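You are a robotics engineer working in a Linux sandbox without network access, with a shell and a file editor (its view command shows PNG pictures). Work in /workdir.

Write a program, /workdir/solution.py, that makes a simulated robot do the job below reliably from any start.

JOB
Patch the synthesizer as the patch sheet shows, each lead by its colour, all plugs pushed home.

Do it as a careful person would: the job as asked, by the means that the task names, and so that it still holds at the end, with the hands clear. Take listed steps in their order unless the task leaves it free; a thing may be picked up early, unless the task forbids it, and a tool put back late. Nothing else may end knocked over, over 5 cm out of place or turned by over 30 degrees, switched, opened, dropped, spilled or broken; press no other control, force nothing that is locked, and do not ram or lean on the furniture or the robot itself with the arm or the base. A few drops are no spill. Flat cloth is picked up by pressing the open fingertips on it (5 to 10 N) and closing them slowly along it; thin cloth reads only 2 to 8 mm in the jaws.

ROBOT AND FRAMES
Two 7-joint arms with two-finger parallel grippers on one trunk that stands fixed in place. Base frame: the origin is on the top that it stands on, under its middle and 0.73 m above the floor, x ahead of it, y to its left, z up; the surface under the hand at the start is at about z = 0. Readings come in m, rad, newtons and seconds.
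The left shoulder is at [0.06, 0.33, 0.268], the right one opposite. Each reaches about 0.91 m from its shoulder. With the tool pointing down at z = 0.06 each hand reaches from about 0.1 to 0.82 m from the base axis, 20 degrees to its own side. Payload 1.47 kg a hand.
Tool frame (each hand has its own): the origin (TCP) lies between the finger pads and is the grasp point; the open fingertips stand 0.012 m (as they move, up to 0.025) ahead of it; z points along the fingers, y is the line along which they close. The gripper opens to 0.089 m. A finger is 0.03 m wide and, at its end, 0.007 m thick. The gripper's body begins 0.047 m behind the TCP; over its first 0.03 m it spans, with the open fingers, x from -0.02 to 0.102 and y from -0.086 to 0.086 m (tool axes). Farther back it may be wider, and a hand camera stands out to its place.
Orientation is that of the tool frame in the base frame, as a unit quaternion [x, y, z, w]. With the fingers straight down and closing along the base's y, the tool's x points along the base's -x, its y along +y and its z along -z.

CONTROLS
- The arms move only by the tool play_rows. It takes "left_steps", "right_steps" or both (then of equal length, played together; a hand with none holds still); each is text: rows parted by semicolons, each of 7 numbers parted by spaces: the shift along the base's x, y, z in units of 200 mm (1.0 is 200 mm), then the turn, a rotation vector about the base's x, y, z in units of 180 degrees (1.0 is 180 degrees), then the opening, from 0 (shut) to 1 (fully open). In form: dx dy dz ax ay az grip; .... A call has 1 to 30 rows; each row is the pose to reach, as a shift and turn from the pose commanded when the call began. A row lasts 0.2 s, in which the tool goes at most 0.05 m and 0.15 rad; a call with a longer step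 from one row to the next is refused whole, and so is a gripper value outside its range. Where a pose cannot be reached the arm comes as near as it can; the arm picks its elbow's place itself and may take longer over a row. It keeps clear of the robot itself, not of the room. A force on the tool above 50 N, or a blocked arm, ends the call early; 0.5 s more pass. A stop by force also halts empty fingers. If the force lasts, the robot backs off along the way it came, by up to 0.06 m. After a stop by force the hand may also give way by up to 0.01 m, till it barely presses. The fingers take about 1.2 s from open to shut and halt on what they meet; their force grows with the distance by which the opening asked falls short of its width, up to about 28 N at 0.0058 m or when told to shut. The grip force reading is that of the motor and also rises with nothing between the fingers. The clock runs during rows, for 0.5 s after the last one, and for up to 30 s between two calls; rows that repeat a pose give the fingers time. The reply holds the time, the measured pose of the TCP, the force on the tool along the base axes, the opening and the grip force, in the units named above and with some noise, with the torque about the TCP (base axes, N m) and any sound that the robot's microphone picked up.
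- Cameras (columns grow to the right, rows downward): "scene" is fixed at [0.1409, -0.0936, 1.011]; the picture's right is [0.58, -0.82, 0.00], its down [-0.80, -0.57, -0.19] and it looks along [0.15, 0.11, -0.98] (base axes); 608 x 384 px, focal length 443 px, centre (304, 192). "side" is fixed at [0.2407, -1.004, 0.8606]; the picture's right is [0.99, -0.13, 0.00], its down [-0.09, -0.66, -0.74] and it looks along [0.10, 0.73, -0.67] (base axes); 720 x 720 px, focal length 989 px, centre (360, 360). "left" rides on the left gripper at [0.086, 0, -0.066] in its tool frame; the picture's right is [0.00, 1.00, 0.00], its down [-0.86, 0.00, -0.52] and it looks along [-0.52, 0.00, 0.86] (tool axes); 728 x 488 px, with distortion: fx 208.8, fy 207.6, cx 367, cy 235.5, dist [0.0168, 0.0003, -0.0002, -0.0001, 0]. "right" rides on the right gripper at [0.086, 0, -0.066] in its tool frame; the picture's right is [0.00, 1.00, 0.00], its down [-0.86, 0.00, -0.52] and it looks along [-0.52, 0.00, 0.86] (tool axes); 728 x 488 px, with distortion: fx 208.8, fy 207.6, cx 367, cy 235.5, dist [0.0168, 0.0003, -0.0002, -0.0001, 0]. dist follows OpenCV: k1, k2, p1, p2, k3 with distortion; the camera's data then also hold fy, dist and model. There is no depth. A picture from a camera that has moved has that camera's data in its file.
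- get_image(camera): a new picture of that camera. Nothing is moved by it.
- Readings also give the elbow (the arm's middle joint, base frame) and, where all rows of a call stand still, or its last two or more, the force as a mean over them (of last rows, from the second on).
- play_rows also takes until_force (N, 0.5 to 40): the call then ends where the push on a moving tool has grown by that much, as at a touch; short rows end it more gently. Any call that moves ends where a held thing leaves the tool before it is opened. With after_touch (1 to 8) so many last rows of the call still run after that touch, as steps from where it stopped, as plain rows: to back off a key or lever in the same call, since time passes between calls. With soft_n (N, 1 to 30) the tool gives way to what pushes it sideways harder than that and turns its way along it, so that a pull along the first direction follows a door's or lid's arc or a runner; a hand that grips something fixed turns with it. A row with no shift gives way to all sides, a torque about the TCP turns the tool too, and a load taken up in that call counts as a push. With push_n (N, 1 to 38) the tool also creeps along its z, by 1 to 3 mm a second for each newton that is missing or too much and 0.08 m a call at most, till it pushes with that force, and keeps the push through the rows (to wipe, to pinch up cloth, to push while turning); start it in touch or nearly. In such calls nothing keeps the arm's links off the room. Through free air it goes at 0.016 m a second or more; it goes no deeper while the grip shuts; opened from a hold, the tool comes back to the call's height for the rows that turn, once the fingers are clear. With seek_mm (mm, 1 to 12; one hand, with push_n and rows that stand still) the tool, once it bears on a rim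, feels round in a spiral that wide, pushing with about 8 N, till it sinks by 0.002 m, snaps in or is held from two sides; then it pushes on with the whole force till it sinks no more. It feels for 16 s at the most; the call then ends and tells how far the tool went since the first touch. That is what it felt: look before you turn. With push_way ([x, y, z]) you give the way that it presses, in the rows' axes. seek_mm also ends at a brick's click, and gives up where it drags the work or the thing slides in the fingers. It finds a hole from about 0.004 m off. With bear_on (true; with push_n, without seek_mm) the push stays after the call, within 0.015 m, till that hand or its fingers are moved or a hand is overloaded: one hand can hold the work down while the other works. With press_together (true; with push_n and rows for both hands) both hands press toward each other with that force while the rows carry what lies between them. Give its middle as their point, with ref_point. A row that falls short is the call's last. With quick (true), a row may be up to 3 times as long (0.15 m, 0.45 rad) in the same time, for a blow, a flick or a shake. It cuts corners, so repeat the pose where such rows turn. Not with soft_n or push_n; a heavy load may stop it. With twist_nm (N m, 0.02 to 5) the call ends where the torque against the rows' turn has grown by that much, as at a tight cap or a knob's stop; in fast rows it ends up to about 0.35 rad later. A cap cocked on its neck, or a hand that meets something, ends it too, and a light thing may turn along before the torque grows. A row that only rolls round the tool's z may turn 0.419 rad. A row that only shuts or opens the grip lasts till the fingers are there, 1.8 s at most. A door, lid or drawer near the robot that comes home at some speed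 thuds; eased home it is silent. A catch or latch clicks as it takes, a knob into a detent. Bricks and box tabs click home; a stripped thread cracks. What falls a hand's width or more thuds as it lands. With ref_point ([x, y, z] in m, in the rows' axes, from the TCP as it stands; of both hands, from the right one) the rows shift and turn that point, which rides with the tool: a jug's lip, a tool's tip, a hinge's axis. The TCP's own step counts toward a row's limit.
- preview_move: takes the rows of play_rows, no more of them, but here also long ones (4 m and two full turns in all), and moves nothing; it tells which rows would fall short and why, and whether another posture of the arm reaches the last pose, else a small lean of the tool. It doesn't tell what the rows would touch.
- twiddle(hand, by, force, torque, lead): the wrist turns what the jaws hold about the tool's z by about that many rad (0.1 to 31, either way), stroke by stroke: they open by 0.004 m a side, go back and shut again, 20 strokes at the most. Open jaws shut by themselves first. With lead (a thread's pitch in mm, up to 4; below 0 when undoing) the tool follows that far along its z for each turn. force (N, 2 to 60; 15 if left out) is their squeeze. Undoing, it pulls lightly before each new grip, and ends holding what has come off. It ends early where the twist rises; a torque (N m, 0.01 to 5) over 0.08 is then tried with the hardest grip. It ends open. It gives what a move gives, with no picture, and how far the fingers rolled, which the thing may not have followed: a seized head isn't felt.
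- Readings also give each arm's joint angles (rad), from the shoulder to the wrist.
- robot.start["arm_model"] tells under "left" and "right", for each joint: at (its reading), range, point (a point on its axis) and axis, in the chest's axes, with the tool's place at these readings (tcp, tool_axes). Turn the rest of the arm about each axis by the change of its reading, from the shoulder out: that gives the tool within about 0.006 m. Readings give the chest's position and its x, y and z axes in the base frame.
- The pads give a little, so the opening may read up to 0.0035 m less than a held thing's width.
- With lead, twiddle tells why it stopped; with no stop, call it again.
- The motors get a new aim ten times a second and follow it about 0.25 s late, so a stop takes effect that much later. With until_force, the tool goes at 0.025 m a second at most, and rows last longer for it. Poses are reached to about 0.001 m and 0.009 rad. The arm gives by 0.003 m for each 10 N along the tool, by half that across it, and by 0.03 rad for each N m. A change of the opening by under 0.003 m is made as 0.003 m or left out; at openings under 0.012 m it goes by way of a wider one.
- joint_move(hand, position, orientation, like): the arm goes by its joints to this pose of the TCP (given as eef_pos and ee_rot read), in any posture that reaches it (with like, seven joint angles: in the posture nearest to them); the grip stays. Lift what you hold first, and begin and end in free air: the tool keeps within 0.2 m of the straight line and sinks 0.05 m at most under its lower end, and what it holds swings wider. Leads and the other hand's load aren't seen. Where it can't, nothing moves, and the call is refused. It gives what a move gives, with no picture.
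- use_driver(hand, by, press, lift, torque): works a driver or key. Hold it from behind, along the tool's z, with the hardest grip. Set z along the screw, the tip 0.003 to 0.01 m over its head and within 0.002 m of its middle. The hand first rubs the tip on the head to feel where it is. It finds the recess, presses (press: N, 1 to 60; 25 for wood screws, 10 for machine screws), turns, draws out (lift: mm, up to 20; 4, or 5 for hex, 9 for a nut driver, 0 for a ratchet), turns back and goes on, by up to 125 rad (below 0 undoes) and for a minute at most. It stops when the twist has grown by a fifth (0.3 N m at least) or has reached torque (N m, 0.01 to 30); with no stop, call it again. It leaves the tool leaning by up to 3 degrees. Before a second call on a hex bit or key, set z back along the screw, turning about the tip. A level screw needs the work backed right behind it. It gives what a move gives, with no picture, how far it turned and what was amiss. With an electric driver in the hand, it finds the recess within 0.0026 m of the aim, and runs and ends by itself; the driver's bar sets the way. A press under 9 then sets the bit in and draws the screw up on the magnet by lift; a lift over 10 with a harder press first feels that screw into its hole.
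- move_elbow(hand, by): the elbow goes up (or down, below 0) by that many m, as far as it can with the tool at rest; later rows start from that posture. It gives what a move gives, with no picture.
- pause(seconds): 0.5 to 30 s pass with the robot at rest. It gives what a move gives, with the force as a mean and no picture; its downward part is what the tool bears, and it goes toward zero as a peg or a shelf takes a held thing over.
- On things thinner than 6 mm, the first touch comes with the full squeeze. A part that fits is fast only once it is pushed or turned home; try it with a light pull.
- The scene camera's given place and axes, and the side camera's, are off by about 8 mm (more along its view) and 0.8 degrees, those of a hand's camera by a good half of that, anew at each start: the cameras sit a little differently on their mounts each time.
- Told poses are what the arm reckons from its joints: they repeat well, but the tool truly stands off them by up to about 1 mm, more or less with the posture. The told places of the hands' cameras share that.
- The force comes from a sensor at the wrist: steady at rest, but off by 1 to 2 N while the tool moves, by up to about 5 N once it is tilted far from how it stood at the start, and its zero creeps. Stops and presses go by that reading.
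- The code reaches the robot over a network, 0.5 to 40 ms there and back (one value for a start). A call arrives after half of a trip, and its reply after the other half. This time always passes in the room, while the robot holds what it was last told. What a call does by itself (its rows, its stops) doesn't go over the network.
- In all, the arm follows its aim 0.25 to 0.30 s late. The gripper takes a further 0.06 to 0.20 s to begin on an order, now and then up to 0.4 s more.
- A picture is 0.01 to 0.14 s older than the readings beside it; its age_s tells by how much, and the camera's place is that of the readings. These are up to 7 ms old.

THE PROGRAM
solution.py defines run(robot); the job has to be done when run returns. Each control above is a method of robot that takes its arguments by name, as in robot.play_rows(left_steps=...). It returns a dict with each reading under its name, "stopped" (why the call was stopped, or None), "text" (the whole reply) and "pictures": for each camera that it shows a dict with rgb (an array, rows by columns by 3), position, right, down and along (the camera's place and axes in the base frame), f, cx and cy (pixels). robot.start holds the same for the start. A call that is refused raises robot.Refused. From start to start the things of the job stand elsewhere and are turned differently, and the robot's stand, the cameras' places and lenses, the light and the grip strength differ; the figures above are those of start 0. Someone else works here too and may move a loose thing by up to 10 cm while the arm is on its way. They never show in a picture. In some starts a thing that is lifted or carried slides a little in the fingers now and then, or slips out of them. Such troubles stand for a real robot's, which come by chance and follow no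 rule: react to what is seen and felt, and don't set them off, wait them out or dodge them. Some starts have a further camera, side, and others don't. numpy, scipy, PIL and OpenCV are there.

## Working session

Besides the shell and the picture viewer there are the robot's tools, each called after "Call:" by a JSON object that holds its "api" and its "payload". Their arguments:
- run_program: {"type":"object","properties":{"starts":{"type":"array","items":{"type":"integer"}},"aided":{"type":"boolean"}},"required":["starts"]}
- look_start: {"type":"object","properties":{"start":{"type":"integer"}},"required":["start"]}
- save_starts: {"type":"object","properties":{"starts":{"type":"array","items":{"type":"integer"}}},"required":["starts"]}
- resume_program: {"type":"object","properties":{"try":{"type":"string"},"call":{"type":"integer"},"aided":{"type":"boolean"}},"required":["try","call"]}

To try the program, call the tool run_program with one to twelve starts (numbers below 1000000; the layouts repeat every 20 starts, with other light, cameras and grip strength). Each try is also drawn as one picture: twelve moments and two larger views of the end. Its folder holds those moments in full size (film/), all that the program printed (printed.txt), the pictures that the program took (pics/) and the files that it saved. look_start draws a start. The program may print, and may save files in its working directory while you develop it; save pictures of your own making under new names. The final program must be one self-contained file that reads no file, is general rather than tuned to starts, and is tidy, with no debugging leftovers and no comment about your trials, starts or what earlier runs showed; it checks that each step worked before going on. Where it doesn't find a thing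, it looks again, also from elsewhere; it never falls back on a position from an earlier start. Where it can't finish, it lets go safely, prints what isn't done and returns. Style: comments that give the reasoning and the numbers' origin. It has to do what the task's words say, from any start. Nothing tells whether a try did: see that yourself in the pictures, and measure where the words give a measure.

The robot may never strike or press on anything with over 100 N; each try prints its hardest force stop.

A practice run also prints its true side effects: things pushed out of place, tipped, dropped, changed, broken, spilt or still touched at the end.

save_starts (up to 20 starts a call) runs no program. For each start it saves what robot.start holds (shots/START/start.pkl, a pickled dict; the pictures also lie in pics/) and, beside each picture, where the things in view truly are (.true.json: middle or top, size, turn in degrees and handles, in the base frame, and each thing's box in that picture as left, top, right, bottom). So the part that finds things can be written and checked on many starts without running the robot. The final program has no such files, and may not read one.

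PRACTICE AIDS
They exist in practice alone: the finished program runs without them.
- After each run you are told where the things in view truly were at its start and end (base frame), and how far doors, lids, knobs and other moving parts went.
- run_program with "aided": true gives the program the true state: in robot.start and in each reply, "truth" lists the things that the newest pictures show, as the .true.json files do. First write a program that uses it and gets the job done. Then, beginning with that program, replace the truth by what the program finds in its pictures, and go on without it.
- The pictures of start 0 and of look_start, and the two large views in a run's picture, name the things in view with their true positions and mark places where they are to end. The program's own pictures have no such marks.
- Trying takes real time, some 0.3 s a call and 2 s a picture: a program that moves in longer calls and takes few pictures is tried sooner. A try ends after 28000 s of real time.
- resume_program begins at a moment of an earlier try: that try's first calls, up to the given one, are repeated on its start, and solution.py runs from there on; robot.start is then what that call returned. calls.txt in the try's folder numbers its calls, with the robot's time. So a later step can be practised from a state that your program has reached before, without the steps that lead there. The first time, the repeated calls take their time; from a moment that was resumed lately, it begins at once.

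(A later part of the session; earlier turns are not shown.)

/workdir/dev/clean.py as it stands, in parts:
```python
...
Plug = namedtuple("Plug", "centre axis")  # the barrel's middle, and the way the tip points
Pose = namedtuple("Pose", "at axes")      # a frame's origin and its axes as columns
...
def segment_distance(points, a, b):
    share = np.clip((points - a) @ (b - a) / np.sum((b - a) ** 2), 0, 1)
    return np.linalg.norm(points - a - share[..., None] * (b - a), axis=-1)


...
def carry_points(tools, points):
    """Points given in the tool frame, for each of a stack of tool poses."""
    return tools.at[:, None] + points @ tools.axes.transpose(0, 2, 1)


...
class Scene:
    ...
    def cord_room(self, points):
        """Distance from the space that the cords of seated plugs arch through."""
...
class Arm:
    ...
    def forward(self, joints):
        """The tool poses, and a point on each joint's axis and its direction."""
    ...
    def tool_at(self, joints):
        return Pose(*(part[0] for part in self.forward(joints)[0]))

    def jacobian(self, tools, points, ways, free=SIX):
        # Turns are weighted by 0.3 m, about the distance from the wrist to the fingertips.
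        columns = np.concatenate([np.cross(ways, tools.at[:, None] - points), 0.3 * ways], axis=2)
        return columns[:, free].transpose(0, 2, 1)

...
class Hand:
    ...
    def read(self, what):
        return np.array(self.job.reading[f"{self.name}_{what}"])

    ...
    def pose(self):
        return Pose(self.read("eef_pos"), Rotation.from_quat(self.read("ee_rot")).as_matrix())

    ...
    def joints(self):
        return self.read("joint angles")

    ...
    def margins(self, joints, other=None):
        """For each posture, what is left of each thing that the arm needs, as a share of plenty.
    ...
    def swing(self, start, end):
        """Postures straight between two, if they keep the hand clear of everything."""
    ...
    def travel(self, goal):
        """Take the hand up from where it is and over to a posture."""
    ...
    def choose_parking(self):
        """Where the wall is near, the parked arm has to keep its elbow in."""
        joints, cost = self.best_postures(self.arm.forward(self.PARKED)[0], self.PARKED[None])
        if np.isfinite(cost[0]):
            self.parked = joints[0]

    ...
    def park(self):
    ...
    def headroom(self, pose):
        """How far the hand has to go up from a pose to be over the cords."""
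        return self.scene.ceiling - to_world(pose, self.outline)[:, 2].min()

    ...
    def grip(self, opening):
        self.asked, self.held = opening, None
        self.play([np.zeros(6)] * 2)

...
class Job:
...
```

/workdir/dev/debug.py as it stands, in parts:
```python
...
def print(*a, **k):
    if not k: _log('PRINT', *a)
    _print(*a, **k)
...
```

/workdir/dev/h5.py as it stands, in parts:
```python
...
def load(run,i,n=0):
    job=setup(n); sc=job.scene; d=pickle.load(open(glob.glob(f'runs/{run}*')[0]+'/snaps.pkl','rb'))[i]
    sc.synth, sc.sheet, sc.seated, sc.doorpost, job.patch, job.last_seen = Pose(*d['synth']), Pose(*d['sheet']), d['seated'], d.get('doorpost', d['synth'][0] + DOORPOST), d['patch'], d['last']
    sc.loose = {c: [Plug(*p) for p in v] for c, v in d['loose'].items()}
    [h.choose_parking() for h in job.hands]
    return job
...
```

```bash
cd /workdir && sed -n 80,140p dev/debug.py; ls dev | tr '\n' ' '; sed -n 722,735p runs/038_start356/log.txt | cut -c1-200
```

```text
                      patch=self.patch, last=dict(self.last_seen), cams=[(h.camera.mount, h.camera.gains) for h in self.hands]))
    _pickle.dump(_SNAP, open('snaps.pkl', 'wb')); _log('SNAP', len(_SNAP) - 1, 'clock', self.reading['clock'])
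    return _plug_in(self, colour)
Job.plug_in = _snap
_RESUME = None
def _resumed(robot):
    job = Job(robot); d = _pickle.loads(_RESUME); sc = job.scene
    sc.synth, sc.sheet, sc.seated, sc.doorpost, job.patch, job.last_seen = Pose(*d['synth']), Pose(*d['sheet']), d['seated'], d.get('doorpost', d['synth'][0] + DOORPOST), d['patch'], d['last']
    sc.loose = {c: [Plug(*p) for p in v] for c, v in d['loose'].items()}
    for h, (m, g) in zip(job.hands, d['cams']): h.camera.mount, h.camera.gains = m, g
    [h.choose_parking() for h in job.hands]; job.patch_all(); [h.park() for h in job.hands]; print(job.left_undone())
_run = run
def run(robot):
    try: (_resumed if robot.start['clock'] > 1 else _run)(robot)
    except Exception:
        _log(_tb.format_exc()); _print(_tb.format_exc()[-700:])
    finally:
        _pickle.dump(_VIEWS, open('views.pkl', 'wb')); _log('END')
base0.py base1.py c1.py c2.py carve.py carve2.py clean.py debug.py e1.py e2.py e3.py e4.py e5.py e50.py e51.py e52.py e6.py ed.py h1.py h10.py h11.py h12.py h13.py h14.py h15.py h16.py h17.py h18.py h2.py h3.py h4.py h5.py h6.py h7.py h8.py h9.py insp.pkl k1.py k2.py k3.py k4.py k5.py k6.py k7.py k8.py k9.py kin.py m1.py m2.py m3.py m4.py m5.py m6.py old old10 old11 old2 old3 old4 old5 old6 old7 old8 old9 p1.py p2.py p3.py p4.py pp.py rv.py sight.pkl t1.py t2.py t3.py t4.py t40.py t41.py t42.py t43.py t44.py t45.py t46.py t47.py t48.py t49.py t5.py trace_cord.py v1.py v2.py wall.py x_look.py [1045]     joint l #431 t1002 [0.5581, 0.3245, 0.565] q [ 0.04 -0.45 -0.02  1.96 -0.03  0.72 -2.18] dq0.03 F [0.6, -0.2, -0.5] w 0.0519  
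[1045]     joint l #432 t1003 [0.56, 0.3301, 0.5721] q [-0.02 -0.45  0.01  1.95  0.02  0.7  -2.31] dq0.02 F [0.4, -0.3, -0.5] w 0.0519  
[1046]     joint r #433 t1005 [0.3724, -0.0807, 0.3391] q [ 0.51 -0.28  0.01  2.04  0.27  1.4  -1.62] dq0.01 F [0.0, 0.0, -0.2] w 0.0299  
[1047]     view 68 right [ 0.341 -0.017  0.419]
[1047] find_loose blue
[1048]     joint r #434 t1007 [0.5612, -0.3303, 0.5724] q [-0.02 -0.44  0.01  1.94  0.01  0.71 -2.31] dq0.02 F [0.2, 0.2, -0.3] w 0.0299  
[1049]     joint l #435 t1009 [0.3543, 0.2448, 0.2375] q [ 0.36 -0.81 -0.02  2.75 -0.13  0.96 -2.73] dq0.03 F [0.0, -0.3, -0.7] w 0.0519  
[1050]     view 69 left [0.249 0.242 0.289]
[1050]     joint l #436 t1010 [0.3552, 0.2443, 0.3134] q [ 0.38 -0.82 -0.02  2.54 -0.13  1.18 -2.75] dq0.03 F [-0.1, -0.1, -0.4] w 0.0519  
[1053]     joint l #437 t1013 [0.4405, 0.2763, 0.2619] q [ 0.2   0.06 -0.05  1.85 -0.02  1.67 -2.18] dq0.04 F [-0.1, -0.1, -0.4] w 0.0519  
[1054]     joint l #438 t1014 [0.4569, 0.2854, 0.2361] q [ 0.09  0.25  0.03  1.7  -0.    1.77 -2.05] dq0.03 F [-0.2, -0.1, -0.4] w 0.0519  
[1054]     view 70 left [0.458 0.206 0.322]
[1055]     joint l #439 t1015 [0.4559, 0.2858, 0.3256] q [ 0.08  0.23  0.03  1.46 -0.    2.02 -2.05] dq0.03 F [-0.3, -0.3, -0.7] w 0.0519  
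[1056]     joint l #440 t1017 [0.4471, 0.2952, 0.3114] q [ 0.11  0.09 -0.04  1.67  0.04  1.84 -1.17] dq0.13 F [-0.3, -0.1, -0.2] w 0.0519  
```

```bash
cd /workdir && cat dev/t49.py | head -30; cat dev/base1.py | head -50
```

```text
import re,glob,numpy as np
# every draw_out: grip opening, how far it got
for d in sorted(glob.glob('runs/03[1-4]_*')):
    t=open(d+'/log.txt').read()
    for blk in t.split('SNAP ')[1:]:
        if 'draw_out' not in blk: continue
        g=re.search(r'<- choose_grip [\d.]+s (\w+) c\[(.*?)\] ax\[(.*?)\] open ([\d.]+) cost ([\d.]+) held \[(.*?)\]',blk)
        a,b=blk.split('draw_out',1)
        pos=lambda s:[np.array(list(map(float,x.split(',')))) for x in re.findall(r'play_ . #\d+ t\d+ \[(.*?)\]',s)]
        F=re.findall(r'F \[(.*?)\]',a)[-2:]
        p0=pos(a)[-1]; low=[p for p in pos(b) if p[2]<p0[2]+0.035]
        far=np.linalg.norm((low[-1]-p0)[:2]) if low else 0
        if 'tugged' in b or 'slipped' in b or far<0.03: print(d[5:],blk.split()[0],g.group(1),g.group(4),'held',g.group(6).split()[0],'far %.3f'%far,'tug' if 'tugged' in b else '','slip' if 'slipped' in b else '',F)
        else: print(d[5:],blk.split()[0],g.group(1),g.group(4),'held',g.group(6).split()[0],'ok')
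np.set_printoptions(precision=3,suppress=True,linewidth=200)
class Rig2(Rig):
    def __init__(s, robot):
        super().__init__(robot)
        s.arm = {h: Arm(robot.start, h) for h in ('left','right')}
    def q(s,h): return np.array(s.last[h+'_joint angles'])
    def info(s,h):
        a=s.arm[h]; P=a.fk(s.q(h))[2]
        extra=[l for l in s.last['text'].split('\n') if not l.startswith(('left_','right_','chest','clock')) and 'joints allow' not in l]
        print('     q',s.q(h),'elbow',s.last[h+'_elbow'],'sw %.0f'%np.degrees(a.swivel(P)),'gf',s.last[h+'_gripper_force'],'T',s.last[h+'_torque'],extra)
    def move(s,h,*a,**k):
        r=super().move(h,*a,**k); s.info(h); return r
    def jmove(s,h,p,R,sw,seed=None):
        a=s.arm[h]
        q=a.ik(np.array(p),R,s.q(h) if seed is None else seed,np.radians(sw))
        t=time.time()
        s.last=s.robot.joint_move(hand=h,position=[float(v) for v in p],orientation=[float(v) for v in Rot.from_matrix(R).as_quat()],like=[float(v) for v in q])
        p1,R1=s.pose(h)
        print('jmove',h,'t=%.1f (%.1f)'%(s.last['clock'],time.time()-t),p1,'err',((p1-p)*1000).round(1),'want',q,s.last['stopped']); s.info(h)
    def truth(s,name):
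        r=s.robot.preview_move(left_steps='0 0 0 0 0 0 1')
        return [t for t in r['truth'] if name in t['name']]
CORNER=np.array([-0.015,0,0.025])
class Rig3(Rig2):
    quiet=False
    def move(s,h,*a,**k):
        r=super().move(h,*a,**k)
        if r['stopped'] and 'blocked' in r['stopped']:
            s.save(); raise RuntimeError(r['stopped'])
        return r
    def travel(s,h,p,R,sw,hop=0.08,ang=0.5):
        a=s.arm[h]; p0,R0=s.pose(h); q=s.q(h); sw0=np.degrees(a.swivel(a.fk(q)[2]))
        w=Rot.from_matrix(R@R0.T).as_rotvec(); p=np.array(p,float)
        n=int(np.ceil(max(np.linalg.norm(p-p0)/hop,np.linalg.norm(w)/ang,1e-3)))
        for i in range(1,n+1):
            for k in range(1,6):
                f=(i-1+k/5)/n; pi=p0+(p-p0)*f; Ri=Rot.from_rotvec(w*f).as_matrix()@R0
                q=a.ik(pi,Ri,q,np.radians(sw0+(sw-sw0)*f))
            s.last=s.robot.joint_move(hand=h,position=[float(v) for v in pi],orientation=[float(v) for v in Rot.from_matrix(Ri).as_quat()],like=[float(v) for v in q])
            if s.last['stopped']: s.info(h); s.save(); raise RuntimeError(s.last['stopped'])
        print('travel',n,'t=%.1f'%s.last['clock'],s.pose(h)[0],'want',q,'F',s.last[h+'_wrist_force'],'w',s.last[h+'_gripper_width']); s.info(h)
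    def plugs(s,colour):
        for t in s.truth(colour+' synthesizer plug'): print('   TRUE',t['centre'],t['yaw'],t['tilt'],t['foot_top_z'])
```

```bash
cd /workdir && cat > dev/t60.py <<'P'
import pickle,sys
exec(open('dev/clean.py').read())
np.set_printoptions(precision=3,suppress=True,linewidth=200)
def mk(run,snap,ql=None,qr=None,w=(0.05,0.03),start=16):
    st=pickle.load(open('shots/%d/start.pkl'%start,'rb'))
    class R:
        class Refused(Exception): pass
    R.start=st
    job=Job(R); d=pickle.load(open('runs/%s/snaps.pkl'%run,'rb'))[snap]; sc=job.scene
    sc.synth, sc.sheet, sc.seated, sc.doorpost, job.patch, job.last_seen = Pose(*d['synth']), Pose(*d['sheet']), d['seated'], d['doorpost'], d['patch'], d['last']
    sc.loose = {c: [Plug(*p) for p in v] for c, v in d['loose'].items()}
    job.reading=dict(st)
    for h in job.hands: h.choose_parking()
    for h,q,ww in zip(job.hands,(ql,qr),w): setq(h,h.parked if q is None else q,ww)
    return job
def setq(h,q,w=None):
    r=h.job.reading; t=h.arm.tool_at(np.array(q,float))
    r[h.name+'_joint angles']=list(q); r[h.name+'_eef_pos']=list(t.at); r[h.name+'_ee_rot']=list(Rotation.from_matrix(t.axes).as_quat())
    if w is not None: r[h.name+'_gripper_width']=w
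if __name__=='__main__':
    job=mk('038_start356',8,[-0.07,-0.52,0,2.28,0,1.37,2.55])
    h=job.left
    print(h.parked,h.arm.low,h.arm.high,h.headroom(h.pose))
    def hop(pose,j): print('hop',pose.at,j); setq(h,j)
    h.hop=hop
    print(h.swing(h.joints,h.parked) is None)
    h.park()
P
python3 dev/t60.py
```

```text
[ 0.   -0.45 -0.    1.95 -0.    0.7  -2.3 ] [-3.054 -2.025 -3.054 -0.052 -3.054 -1.658 -3.054] [3.054 2.059 3.054 2.98  3.054 3.107 3.054] -0.0038494761774489072
True
hop [0.392 0.326 0.321] [-0.309 -0.544  0.435  2.266 -0.131  1.379  2.291]
hop [0.436 0.315 0.357] [-0.249 -0.526  0.35   2.204 -0.105  1.246  1.393]
hop [0.476 0.31  0.401] [-0.188 -0.507  0.265  2.143 -0.08   1.113  0.495]
hop [0.51  0.309 0.452] [-0.128 -0.489  0.18   2.081 -0.054  0.98  -0.404]
hop [0.538 0.316 0.508] [-0.067 -0.47   0.095  2.019 -0.028  0.848 -1.302]
hop [0.558 0.328 0.566] [-0.007 -0.452  0.009  1.957 -0.003  0.715 -2.2  ]
hop [0.56  0.33  0.572] [ 0.   -0.45 -0.    1.95 -0.    0.7  -2.3 ]
```

```bash
cd /workdir && cat > dev/t61.py <<'P'
exec(open('dev/t60.py').read().split("if __name__")[0])
job=mk('038_start356',8,[-0.07,-0.52,0,2.28,0,1.37,2.55],w=(0.0519,0.03))
h=job.left; q0=h.joints.copy()
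# why is the straight swing refused?
path = np.linspace(q0,h.parked,50)[1:]; tools=h.arm.forward(path)[0]
print('cords',h.scene.cord_room(carry_points(tools,h.outline)).min(axis=1)[:16])
print('margins',h.margins(path).min(axis=0), h.margins(q0[None]))
print(h.margins(path)[:20,0])
meas=np.array([0.93,-0.63,0.1,1.51,2.58,-1.27,-0.16])
class Stop(Exception): pass
def hop(pose,j): raise Stop(j,pose.at)
h.hop=hop
for k in range(0,120):
    RANDOM=np.random.default_rng(0); RANDOM.normal(size=80*k)
    try: h.park()
    except Stop as s:
        j,at=s.args; dq=np.abs(j-meas).max()
        if abs(dq-2.66)<0.02: print(k,j,at,round(dq,3))
P
time python3 dev/t61.py
```

```text
cords [0.113 0.116 0.12  0.123 0.126 0.13  0.134 0.137 0.141 0.145 0.149 0.153 0.158 0.162 0.167 0.169]
margins [-0.177  8.457  5.136  6.321 18.957 11.415  3.372  1.653] [[ 0.997  8.455  5.133  6.019 18.896 11.411  2.79   2.879]]
[ 1.01   0.822  0.601  0.403  0.232  0.088 -0.025 -0.108 -0.159 -0.177 -0.163 -0.115 -0.036  0.076  0.218  0.39   0.59   0.816  1.065  1.072]
25 [-0.605 -0.609  0.84   2.26  -0.077  1.268  1.764] [0.419 0.281 0.307] 2.657
35 [ 0.084 -0.61   0.168  2.065 -0.09   1.115  1.748] [0.454 0.237 0.487] 2.67
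59 [-0.594 -0.775  0.49   2.211  0.03   1.402  1.829] [0.38  0.352 0.395] 2.672
60 [ 0.108 -0.82   0.179  2.369  0.062  1.229  2.488] [0.367 0.229 0.383] 2.648
78 [-0.109 -1.085  0.663  2.35  -0.067  1.087  2.33 ] [0.347 0.153 0.449] 2.647
80 [-0.011 -0.468  0.425  2.369 -0.073  1.315  2.503] [0.365 0.23  0.256] 2.663
106 [-0.101 -0.383  0.087  2.093  0.045  1.378  1.663] [0.438 0.325 0.346] 2.648
107 [ 0.227 -0.599 -0.093  2.332 -0.098  1.359  1.736] [0.377 0.307 0.317] 2.678
114 [ 0.624 -0.534 -0.032  2.25  -0.1    0.907  2.06 ] [0.429 0.1   0.398] 2.68
real	0m32.883s
user	0m30.804s
sys	0m2.252s
```

```bash
cd /workdir && cat > dev/t62.py <<'P'
exec(open('dev/t60.py').read().split("if __name__")[0])
job=mk('038_start356',8,[-0.07,-0.52,0,2.28,0,1.37,2.55],w=(0.0519,0.03))
h=job.left; q0=h.joints.copy()
meas=np.array([0.93,-0.63,0.1,1.51,2.58,-1.27,-0.16]); at=np.array([0.2764, 0.2013, 0.6536]); p0=h.pose.at
class Stop(Exception): pass
def hop(pose,j): raise Stop(j,pose.at)
h.hop=hop
out=[]
for k in range(0,420):
    if k%3 and (k-10)%3: continue
    RANDOM=np.random.default_rng(0); RANDOM.normal(size=80*k)
    try: h.park()
    except Stop as s:
        j,p=s.args; dq=np.abs(j-meas).max(); d=segment_distance(at,p0,p)
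        if abs(dq-2.66)<0.02 and d<0.29: print(k,j,p,round(dq,3),round(float(d),3)); out.append(j.round(4).tolist())
print(out)
P
time python3 dev/t62.py
```

```text
60 [ 0.108 -0.82   0.179  2.369  0.062  1.229  2.488] [0.367 0.229 0.383] 2.648 0.287
78 [-0.109 -1.085  0.663  2.35  -0.067  1.087  2.33 ] [0.347 0.153 0.449] 2.647 0.221
216 [-0.413 -0.977  0.327  2.33  -0.094  1.227  1.969] [0.363 0.369 0.448] 2.674 0.279
247 [ 0.259 -0.66   0.347  2.091  0.282  1.393  1.706] [0.304 0.069 0.427] 2.663 0.262
267 [ 0.036 -0.741  0.185  2.096  0.072  1.402  1.987] [0.371 0.234 0.463] 2.672 0.216
339 [ 0.117 -0.61   0.473  2.063  0.086  1.399  1.747] [0.342 0.102 0.412] 2.669 0.269
[[0.1078, -0.8204, 0.1789, 2.3689, 0.0619, 1.2289, 2.4876], [-0.1093, -1.0849, 0.6634, 2.3498, -0.0666, 1.0872, 2.3299], [-0.4132, -0.9768, 0.3274, 2.3303, -0.094, 1.2272, 1.9694], [0.2588, -0.6599, 0.3466, 2.0905, 0.2823, 1.3927, 1.7063], [0.0356, -0.7409, 0.1852, 2.0958, 0.0721, 1.4017, 1.9865], [0.1175, -0.6103, 0.4731, 2.0627, 0.0862, 1.3989, 1.7468]]
real	1m9.255s
user	1m4.511s
sys	0m4.911s
```

```bash
cd /workdir && cat > dev/x_flip.py <<'P'

def run(robot):
    np.set_printoptions(precision=2,suppress=True,linewidth=200)
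    job=Job(robot); h=job.right; out=open('hops.txt','w')
    job.scene.doorpost=np.array([0.114,0.477,0])
    for g in job.hands: g.grip(0.05); g.choose_parking()
    for g in job.hands: g.park()
    q0=np.array([-0.07,-0.52,0,2.28,0,1.37,2.55])
    def raw(q,tag):
        a=h.joints; t=job.reading['clock']
        try: h.hop(h.arm.tool_at(q),q); note=''
        except Trouble as e: note=str(e)[:150]
        dq=np.abs(h.joints-q).max()
        print(tag,'from',a,'like',q,'got',h.joints,'dq %.2f dt %.1f'%(dq,job.reading['clock']-t),note,file=out,flush=True)
        if dq>0.4: print(tag,'like',q,'got',h.joints,note)
    h.travel(q0)
    for q in [[0.1078, -0.8204, 0.1789, 2.3689, 0.0619, 1.2289, 2.4876], [-0.1093, -1.0849, 0.6634, 2.3498, -0.0666, 1.0872, 2.3299], [-0.4132, -0.9768, 0.3274, 2.3303, -0.094, 1.2272, 1.9694], [0.2588, -0.6599, 0.3466, 2.0905, 0.2823, 1.3927, 1.7063], [0.0356, -0.7409, 0.1852, 2.0958, 0.0721, 1.4017, 1.9865], [0.1175, -0.6103, 0.4731, 2.0627, 0.0862, 1.3989, 1.7468]]:
        raw(np.array(q),'cand'); raw(q0,'back')
    rng=np.random.default_rng(5); n=0
    while n<120:
        q=q0+rng.normal(0,0.3,7)+rng.normal(0,0.3)*np.array([-1,0,1,0,0,0,0])+np.array([0,-0.25,0,0,0,0,-0.3])
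        if np.abs(q-q0).max()>0.9 or h.swing(q0,q) is None: continue
        n+=1; raw(q,'rand'); raw(q0,'back')
P
cat dev/clean.py dev/x_flip.py > solution.py
```

```text
(no output)
```

Call:
{"api": "resume_program", "payload": {"try": "038_start356", "call": 1}}

```text
start 356: the program ran to its end; ended at 484 s after 263 calls; force stops 0; side effects: none; picture: runs/039_start356/film.png
truly, at the start (base frame, m): yellow synthesizer lead middle [0.414, -0.238, 0.013]; yellow synthesizer plug middle [0.274, -0.216, 0.017], turned -90.0 degrees; yellow synthesizer plug middle [0.274, -0.26, 0.017], turned -90.0 degrees; green synthesizer lead middle [0.414, 0.287, 0.013]; green synthesizer plug middle [0.273, 0.309, 0.017], turned -90.0 degrees; green synthesizer plug middle [0.273, 0.265, 0.017], turned -90.0 degrees; red synthesizer lead middle [0.414, -0.333, 0.013]; red synthesizer plug middle [0.274, -0.311, 0.017], turned -90.0 degrees; red synthesizer plug middle [0.274, -0.355, 0.017], turned -90.0 degrees; blue synthesizer lead middle [0.414, 0.192, 0.013]; blue synthesizer plug middle [0.273, 0.214, 0.017], turned -90.0 degrees; blue synthesizer plug middle [0.273, 0.17, 0.017], turned -90.0 degrees; desktop synthesizer middle [0.37, -0.023, 0.045], turned -90.0 degrees; synthesizer kit board middle [0.37, -0.023, 0.005], turned -90.0 degrees; patch sheet middle [0.645, -0.023, 0.133], turned -90.0 degrees
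truly, at the end (base frame, m): yellow synthesizer lead middle [0.414, -0.238, 0.013]; yellow synthesizer plug middle [0.274, -0.216, 0.017], turned -90.0 degrees; yellow synthesizer plug middle [0.274, -0.26, 0.017], turned -90.0 degrees; green synthesizer lead middle [0.414, 0.287, 0.013]; green synthesizer plug middle [0.273, 0.309, 0.017], turned -90.0 degrees; green synthesizer plug middle [0.273, 0.265, 0.017], turned -90.0 degrees; red synthesizer lead middle [0.414, -0.333, 0.013]; red synthesizer plug middle [0.274, -0.311, 0.017], turned -90.0 degrees; red synthesizer plug middle [0.274, -0.355, 0.017], turned -90.0 degrees; blue synthesizer lead middle [0.414, 0.192, 0.013]; blue synthesizer plug middle [0.273, 0.214, 0.017], turned -90.0 degrees; blue synthesizer plug middle [0.273, 0.17, 0.017], turned -90.0 degrees; desktop synthesizer middle [0.37, -0.023, 0.045], turned -90.0 degrees
rand like [ 0.08 -1.12 -0.37  2.13 -0.21  1.54  2.23] got [-0.49 -0.97 -0.23  2.14  0.16  1.52  1.83] 
rand like [ 0.07 -1.03  0.16  1.89 -0.36  0.99  2.54] got [ 0.8  -0.34  0.27  1.06  2.01 -1.56 -0.3 ] 
rand like [-0.19 -0.95 -0.06  1.98  0.01  1.69  2.15] got [-0.38 -0.44 -0.02  1.52 -3.02 -1.66 -1.12] 
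rand like [ 0.36 -1.13  0.21  2.19 -0.32  1.06  2.25] got [ 1.16 -0.51  0.13  1.65  2.17 -1.5  -0.36] 
rand like [ 0.08 -0.92  0.2   2.04 -0.08  1.29  2.14] got [ 0.49 -0.87  0.07  2.02 -0.38  1.36  2.4 ] 
rand like [ 0.05 -1.1  -0.31  2.12  0.22  1.51  2.17] got [-0.97 -0.91 -0.07  2.05  0.76  1.9   1.57] 
rand like [ 0.31 -0.99 -0.61  2.07 -0.01  1.27  2.51] got [-0.35 -0.71 -0.38  2.04  0.49  1.4   2.08] 
rand like [-0.39 -1.06 -0.05  2.16 -0.12  1.35  2.12] got [-0.01 -0.56 -0.16  1.63  2.81 -1.42 -0.81] 
rand like [ 0.55 -0.99  0.04  2.13 -0.19  1.03  2.08] got [ 1.45 -0.51 -0.18  1.51  2.33 -1.4  -0.58] 
rand like [ 0.42 -1.38 -0.15  2.55  0.12  1.39  2.58] got [-0.09 -1.32 -0.03  2.52  0.46  1.53  2.19] 
rand like [-0.09 -1.16  0.09  2.18  0.57  1.5   1.68] got [ 1.13 -0.66 -0.13  1.7   2.86 -1.36 -0.63] 
rand like [-0.43 -1.18 -0.44  2.25  0.11  1.48  2.57] got [-0.92 -1.   -0.32  2.23  0.43  1.6   2.22] 
rand like [-0.49 -0.95  0.2   2.17  0.57  1.32  2.15] got [-0.01 -0.91  0.01  2.2   0.21  1.18  2.44] 
rand like [-0.58 -1.18 -0.08  2.13 -0.01  1.19  2.2 ] got [ 0.52 -0.76 -0.11  1.59  2.29 -1.57 -0.23] 
rand like [ 0.16 -1.16  0.    2.46  0.43  1.2   2.29] got [ 1.35 -0.83 -0.34  2.    2.67 -1.19  0.04] 
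rand like [ 0.31 -0.93 -0.05  2.16  0.12  0.9   1.69] got [ 1.6  -0.64 -0.39  1.53  2.27 -1.33 -0.71]
```

```bash
cd /workdir && cat > dev/t63.py <<'P'
exec(open('dev/t60.py').read().split("if __name__")[0])
import re
job=mk('038_start356',8); h=job.right
rows=[]
for l in open('runs/039_start356/hops.txt'):
    v=[np.array(list(map(float,x.split()))) for x in re.findall(r'\[(.*?)\]',l)]
    if l.startswith('back'): 
        if np.abs(v[1]-v[2]).max()>0.15: print('BACK',l.strip())
        continue
    a,q,g=v[:3]
    t,p,w=h.arm.forward(q); wr=p[0,4]-p[0,1]
    ag=np.linalg.svd(h.arm.jacobian(t,p,w),compute_uv=False).min()
    rows.append((np.hypot(*wr[:2]),l[:4],q,g,np.abs(q-g).max(),wr,t.at[0],ag,l.split('dt')[1].strip()))
for r in sorted(rows,key=lambda r:r[0])[:70]: print('r%.3f'%r[0],r[1],r[2].round(2),'dq %.2f'%r[4],'wr',r[5],'tcp',r[6],'ag %.3f'%r[7],r[8])
print(max(r[4] for r in sorted(rows,key=lambda r:r[0])[70:]))
P
python3 dev/t63.py
```

```text
r0.034 rand [-0.09 -1.16  0.09  2.18  0.57  1.5   1.68] dq 2.86 wr [0.006 0.034 0.409] tcp [ 0.258 -0.187  0.543] ag 0.026 5.6
r0.035 rand [-0.58 -1.18 -0.08  2.13 -0.01  1.19  2.2 ] dq 2.76 wr [-0.032 -0.016  0.421] tcp [ 0.234 -0.486  0.62 ] ag 0.024 4.7
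r0.044 rand [-0.39 -1.06 -0.05  2.16 -0.12  1.35  2.12] dq 2.93 wr [ 0.03  -0.033  0.413] tcp [ 0.278 -0.468  0.54 ] ag 0.053 6.1
r0.046 rand [ 0.42 -1.38 -0.15  2.55  0.12  1.39  2.58] dq 0.51 wr [ 0.025 -0.039  0.309] tcp [ 0.248 -0.247  0.419] ag 0.039 1.7
r0.051 rand [-0.19 -0.95 -0.06  1.98  0.01  1.69  2.15] dq 3.35 wr [ 0.04  -0.032  0.455] tcp [ 0.269 -0.388  0.53 ] ag 0.058 5.8
r0.062 rand [ 0.16 -1.16  0.    2.46  0.43  1.2   2.29] dq 2.39 wr [0.061 0.01  0.331] tcp [ 0.308 -0.204  0.465] ag 0.060 4.1
r0.064 rand [ 0.55 -0.99  0.04  2.13 -0.19  1.03  2.08] dq 2.66 wr [0.045 0.046 0.418] tcp [ 0.33  -0.181  0.613] ag 0.058 5.0
r0.067 rand [ 0.07 -1.03  0.16  1.89 -0.36  0.99  2.54] dq 2.84 wr [-0.022  0.063  0.474] tcp [ 0.295 -0.284  0.761] ag 0.018 5.2
r0.070 rand [ 0.48 -1.21  0.04  2.61 -0.32  1.78  2.26] dq 0.07 wr [0.056 0.042 0.287] tcp [ 0.215 -0.336  0.321] ag 0.074 1.5
r0.078 rand [-0.24 -1.39 -0.27  2.76 -0.02  1.11  2.08] dq 0.04 wr [ 0.023 -0.075  0.24 ] tcp [ 0.295 -0.431  0.363] ag 0.055 1.7
r0.080 rand [ 0.36 -1.13  0.21  2.19 -0.32  1.06  2.25] dq 2.61 wr [-0.014  0.079  0.4  ] tcp [ 0.296 -0.204  0.622] ag 0.036 4.3
r0.082 rand [ 0.11 -0.85  0.04  1.93  0.22  1.04  2.15] dq 0.03 wr [0.078 0.025 0.462] tcp [ 0.379 -0.236  0.669] ag 0.063 2.1
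r0.086 rand [ 0.08 -1.21 -0.23  2.46  0.28  1.97  2.48] dq 0.04 wr [ 0.048 -0.071  0.326] tcp [ 0.159 -0.28   0.372] ag 0.060 2.3
r0.095 rand [ 0.31 -0.93 -0.05  2.16  0.12  0.9   1.69] dq 2.40 wr [0.095 0.01  0.404] tcp [ 0.388 -0.231  0.608] ag 0.066 5.2
r0.100 rand [ 0.26 -0.67  0.08  1.63  0.23  1.15  2.3 ] dq 0.02 wr [0.083 0.055 0.521] tcp [ 0.365 -0.157  0.73 ] ag 0.068 1.7
r0.104 rand [ 0.4  -1.08  0.16  2.49  0.18  1.72  2.57] dq 0.01 wr [0.063 0.082 0.312] tcp [ 0.186 -0.203  0.334] ag 0.086 2.2
r0.104 rand [ 0.08 -0.92  0.2   2.04 -0.08  1.29  2.14] dq 0.41 wr [0.062 0.083 0.432] tcp [ 0.345 -0.24   0.57 ] ag 0.063 1.4
r0.106 rand [-0.53 -0.81  0.21  1.81 -0.15  0.89  2.66] dq 0.03 wr [0.098 0.04  0.484] tcp [ 0.388 -0.407  0.749] ag 0.052 1.5
r0.108 rand [ 0.19 -0.88  0.27  1.72 -0.34  1.16  2.04] dq 0.01 wr [-0.019  0.106  0.502] tcp [ 0.298 -0.201  0.755] ag 0.024 2.2
r0.108 rand [-0.2  -1.1   0.28  2.25  0.24  1.67  1.99] dq 0.01 wr [0.057 0.092 0.378] tcp [ 0.261 -0.24   0.431] ag 0.054 1.4
r0.112 rand [-0.49 -0.95  0.2   2.17  0.57  1.32  2.15] dq 0.48 wr [0.109 0.028 0.398] tcp [ 0.38  -0.282  0.518] ag 0.068 2.0
r0.112 rand [-0.08 -1.17 -0.31  2.41  0.34  1.4   2.08] dq 0.04 wr [ 0.035 -0.106  0.332] tcp [ 0.294 -0.354  0.458] ag 0.053 1.5
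r0.115 rand [-0.2  -1.02 -0.17  2.42  0.29  1.37  2.35] dq 0.03 wr [ 0.086 -0.076  0.329] tcp [ 0.324 -0.362  0.414] ag 0.081 2.1
r0.116 rand [ 0.31 -0.95  0.03  2.34  0.08  1.64  2.1 ] dq 0.01 wr [0.106 0.045 0.351] tcp [ 0.259 -0.238  0.382] ag 0.097 1.3
r0.116 rand [-0.06 -0.98  0.04  2.42 -0.1   1.56  2.39] dq 0.01 wr [0.116 0.007 0.328] tcp [ 0.284 -0.36   0.365] ag 0.096 2.1
r0.118 rand [ 0.05 -1.1  -0.31  2.12  0.22  1.51  2.17] dq 1.02 wr [ 0.012 -0.117  0.409] tcp [ 0.277 -0.373  0.54 ] ag 0.034 1.8
r0.118 rand [ 0.35 -0.79  0.09  1.96  0.06  1.03  2.35] dq 0.05 wr [0.094 0.072 0.447] tcp [ 0.375 -0.155  0.631] ag 0.075 1.9
r0.122 rand [-0.39 -0.74 -0.02  1.89  0.38  1.1   2.79] dq 0.02 wr [ 0.11  -0.054  0.462] tcp [ 0.413 -0.412  0.648] ag 0.077 1.4
r0.129 rand [-0.19 -1.23  0.4   2.54 -0.19  1.75  2.82] dq 0.03 wr [0.066 0.11  0.288] tcp [ 0.208 -0.356  0.352] ag 0.061 2.4
r0.131 rand [ 0.02 -0.95 -0.14  2.41  0.09  1.79  2.56] dq 0.02 wr [ 0.123 -0.045  0.325] tcp [ 0.234 -0.326  0.345] ag 0.103 1.2
r0.132 rand [-0.25 -0.99  0.03  2.64  0.34  1.41  1.86] dq 0.02 wr [ 0.129 -0.024  0.255] tcp [ 0.3   -0.307  0.294] ag 0.102 1.5
r0.134 rand [ 0.26 -0.89  0.13  2.27  0.18  1.26  2.2 ] dq 0.01 wr [0.109 0.078 0.364] tcp [ 0.335 -0.172  0.452] ag 0.090 1.2
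r0.139 rand [ 0.08 -1.12 -0.37  2.13 -0.21  1.54  2.23] dq 0.57 wr [ 0.008 -0.139  0.399] tcp [ 0.261 -0.481  0.496] ag 0.030 1.6
r0.142 rand [-0.15 -0.99 -0.31  2.35  0.3   1.72  2.95] dq 0.01 wr [ 0.076 -0.12   0.338] tcp [ 0.258 -0.351  0.401] ag 0.083 1.3
r0.146 rand [-0.04 -1.24  0.46  2.49 -0.21  1.61  2.15] dq 0.03 wr [0.035 0.142 0.295] tcp [ 0.243 -0.309  0.389] ag 0.051 1.5
r0.148 cand [-0.41 -0.98  0.33  2.33 -0.09  1.23  1.97] dq 0.04 wr [0.131 0.069 0.342] tcp [ 0.363 -0.366  0.448] ag 0.074 1.4
r0.149 rand [-0.3  -0.89 -0.22  2.31  0.48  0.81  1.96] dq 0.03 wr [ 0.098 -0.112  0.347] tcp [ 0.404 -0.479  0.546] ag 0.069 1.6
r0.153 rand [-0.12 -1.04 -0.4   2.31 -0.1   1.26  2.15] dq 0.02 wr [ 0.047 -0.146  0.345] tcp [ 0.305 -0.507  0.451] ag 0.063 2.2
r0.154 rand [-0.49 -1.03  0.4   2.26  0.83  1.31  2.63] dq 0.01 wr [0.118 0.099 0.359] tcp [ 0.379 -0.165  0.479] ag 0.050 1.7
r0.155 rand [-0.01 -0.9  -0.08  2.68 -0.16  0.99  1.7 ] dq 0.03 wr [ 0.154 -0.023  0.227] tcp [ 0.373 -0.377  0.293] ag 0.097 1.7
r0.156 rand [-0.46 -0.88  0.13  2.47  0.46  1.2   2.09] dq 0.01 wr [ 0.153 -0.029  0.296] tcp [ 0.384 -0.35   0.371] ag 0.100 1.3
r0.156 rand [ 0.55 -0.87 -0.22  2.32 -0.19  1.63  2.01] dq 0.07 wr [0.156 0.004 0.341] tcp [ 0.299 -0.297  0.366] ag 0.105 1.4
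r0.156 rand [-0.34 -0.73  0.2   1.96  0.19  1.29  1.98] dq 0.01 wr [0.154 0.03  0.436] tcp [ 0.416 -0.319  0.545] ag 0.090 1.6
r0.157 rand [-0.43 -1.18 -0.44  2.25  0.11  1.48  2.57] dq 0.49 wr [-0.066 -0.142  0.36 ] tcp [ 0.205 -0.509  0.484] ag 0.032 1.7
r0.157 rand [ 0.21 -0.98 -0.35  2.46  0.01  1.41  1.97] dq 0.02 wr [ 0.13  -0.087  0.299] tcp [ 0.318 -0.35   0.353] ag 0.088 2.2
r0.158 rand [ 0.09 -0.77 -0.05  2.16 -0.29  1.27  2.56] dq 0.03 wr [ 0.158 -0.005  0.384] tcp [ 0.4   -0.38   0.476] ag 0.101 1.2
r0.160 rand [ 0.27 -0.9   0.3   2.32  0.72  1.37  2.27] dq 0.01 wr [0.088 0.134 0.339] tcp [ 0.228 -0.034  0.423] ag 0.087 1.6
r0.160 rand [ 0.09 -0.8   0.12  2.24  0.19  1.23  2.43] dq 0.01 wr [0.149 0.058 0.361] tcp [ 0.381 -0.218  0.444] ag 0.100 1.1
r0.161 rand [-0.68 -0.88  0.2   2.46  0.34  1.38  2.28] dq 0.01 wr [ 0.155 -0.041  0.296] tcp [ 0.337 -0.397  0.338] ag 0.106 1.5
r0.161 rand [ 0.13 -0.85 -0.3   2.17  0.13  1.58  2.32] dq 0.01 wr [ 0.13  -0.096  0.38 ] tcp [ 0.322 -0.355  0.439] ag 0.090 1.1
r0.162 rand [ 0.7  -0.81  0.01  2.33  0.14  1.82  2.31] dq 0.06 wr [0.122 0.107 0.335] tcp [ 0.179 -0.18   0.348] ag 0.124 1.8
r0.163 rand [-0.07 -0.9   0.24  2.59 -0.24  1.13  2.5 ] dq 0.00 wr [0.152 0.06  0.253] tcp [ 0.366 -0.34   0.326] ag 0.095 2.0
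r0.170 cand [ 0.11 -0.82  0.18  2.37  0.06  1.23  2.49] dq 0.01 wr [0.151 0.079 0.319] tcp [ 0.367 -0.229  0.382] ag 0.104 1.1
r0.171 rand [ 0.47 -0.87 -0.26  2.65  0.22  1.58  1.86] dq 0.05 wr [0.171 0.006 0.227] tcp [ 0.218 -0.222  0.258] ag 0.114 1.6
r0.171 cand [ 0.04 -0.74  0.19  2.1   0.07  1.4   1.99] dq 0.03 wr [0.152 0.079 0.395] tcp [ 0.371 -0.231  0.461] ag 0.103 1.6
r0.173 rand [ 0.14 -0.84 -0.22  2.45  0.18  1.48  1.93] dq 0.01 wr [ 0.165 -0.049  0.293] tcp [ 0.312 -0.299  0.331] ag 0.111 1.5
r0.174 rand [-0.62 -0.96  0.44  2.19 -0.07  1.36  2.29] dq 0.01 wr [0.147 0.092 0.369] tcp [ 0.354 -0.375  0.475] ag 0.062 1.4
r0.174 rand [-0.48 -0.79 -0.08  2.38  0.05  1.89  2.24] dq 0.03 wr [ 0.14  -0.104  0.314] tcp [ 0.205 -0.405  0.325] ag 0.130 1.4
r0.175 rand [-0.33 -0.81 -0.08  2.66  0.44  1.61  2.2 ] dq 0.02 wr [ 0.157 -0.077  0.22 ] tcp [ 0.263 -0.297  0.259] ag 0.126 1.2
r0.177 rand [-0.59 -0.84  0.24  2.54 -0.43  1.2   2.55] dq 0.03 wr [ 0.175 -0.028  0.261] tcp [ 0.305 -0.522  0.342] ag 0.099 1.4
r0.177 rand [-0.07 -0.7   0.41  1.71  0.35  0.89  1.9 ] dq 0.01 wr [0.086 0.155 0.484] tcp [ 0.38  -0.069  0.729] ag 0.053 2.3
r0.179 rand [-0.41 -0.77 -0.29  2.13  0.11  1.46  2.3 ] dq 0.03 wr [ 0.086 -0.157  0.383] tcp [ 0.303 -0.517  0.449] ag 0.096 2.0
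r0.180 rand [-0.28 -0.71  0.37  1.84 -0.5   0.87  2.84] dq 0.02 wr [0.141 0.111 0.455] tcp [ 0.449 -0.289  0.713] ag 0.056 1.5
r0.185 rand [-0.15 -0.95 -0.47  2.33 -0.08  1.1   2.34] dq 0.03 wr [ 0.067 -0.172  0.323] tcp [ 0.329 -0.548  0.438] ag 0.070 1.4
r0.185 rand [ 0.   -0.72 -0.15  2.19  0.15  1.39  2.61] dq 0.01 wr [ 0.176 -0.056  0.364] tcp [ 0.382 -0.347  0.422] ag 0.112 1.1
r0.192 rand [ 0.06 -0.78 -0.28  2.62  0.41  1.69  2.65] dq 0.04 wr [ 0.179 -0.07   0.221] tcp [ 0.237 -0.253  0.277] ag 0.121 1.3
r0.193 rand [-0.05 -0.66  0.15  2.07 -0.01  1.16  2.35] dq 0.03 wr [0.187 0.049 0.392] tcp [ 0.444 -0.285  0.494] ag 0.103 1.1
r0.194 rand [-0.33 -0.81  0.44  2.06 -0.07  1.14  2.64] dq 0.01 wr [0.148 0.126 0.395] tcp [ 0.424 -0.264  0.535] ag 0.068 1.3
r0.196 rand [-0.01 -0.74 -0.15  2.51 -0.37  1.45  2.6 ] dq 0.06 wr [ 0.189 -0.049  0.258] tcp [ 0.3   -0.447  0.282] ag 0.130 2.0
r0.196 rand [ 0.27 -0.8  -0.36  2.38  0.49  1.49  1.93] dq 0.01 wr [ 0.181 -0.076  0.3  ] tcp [ 0.325 -0.241  0.388] ag 0.098 2.3
0.6599999999999999
```

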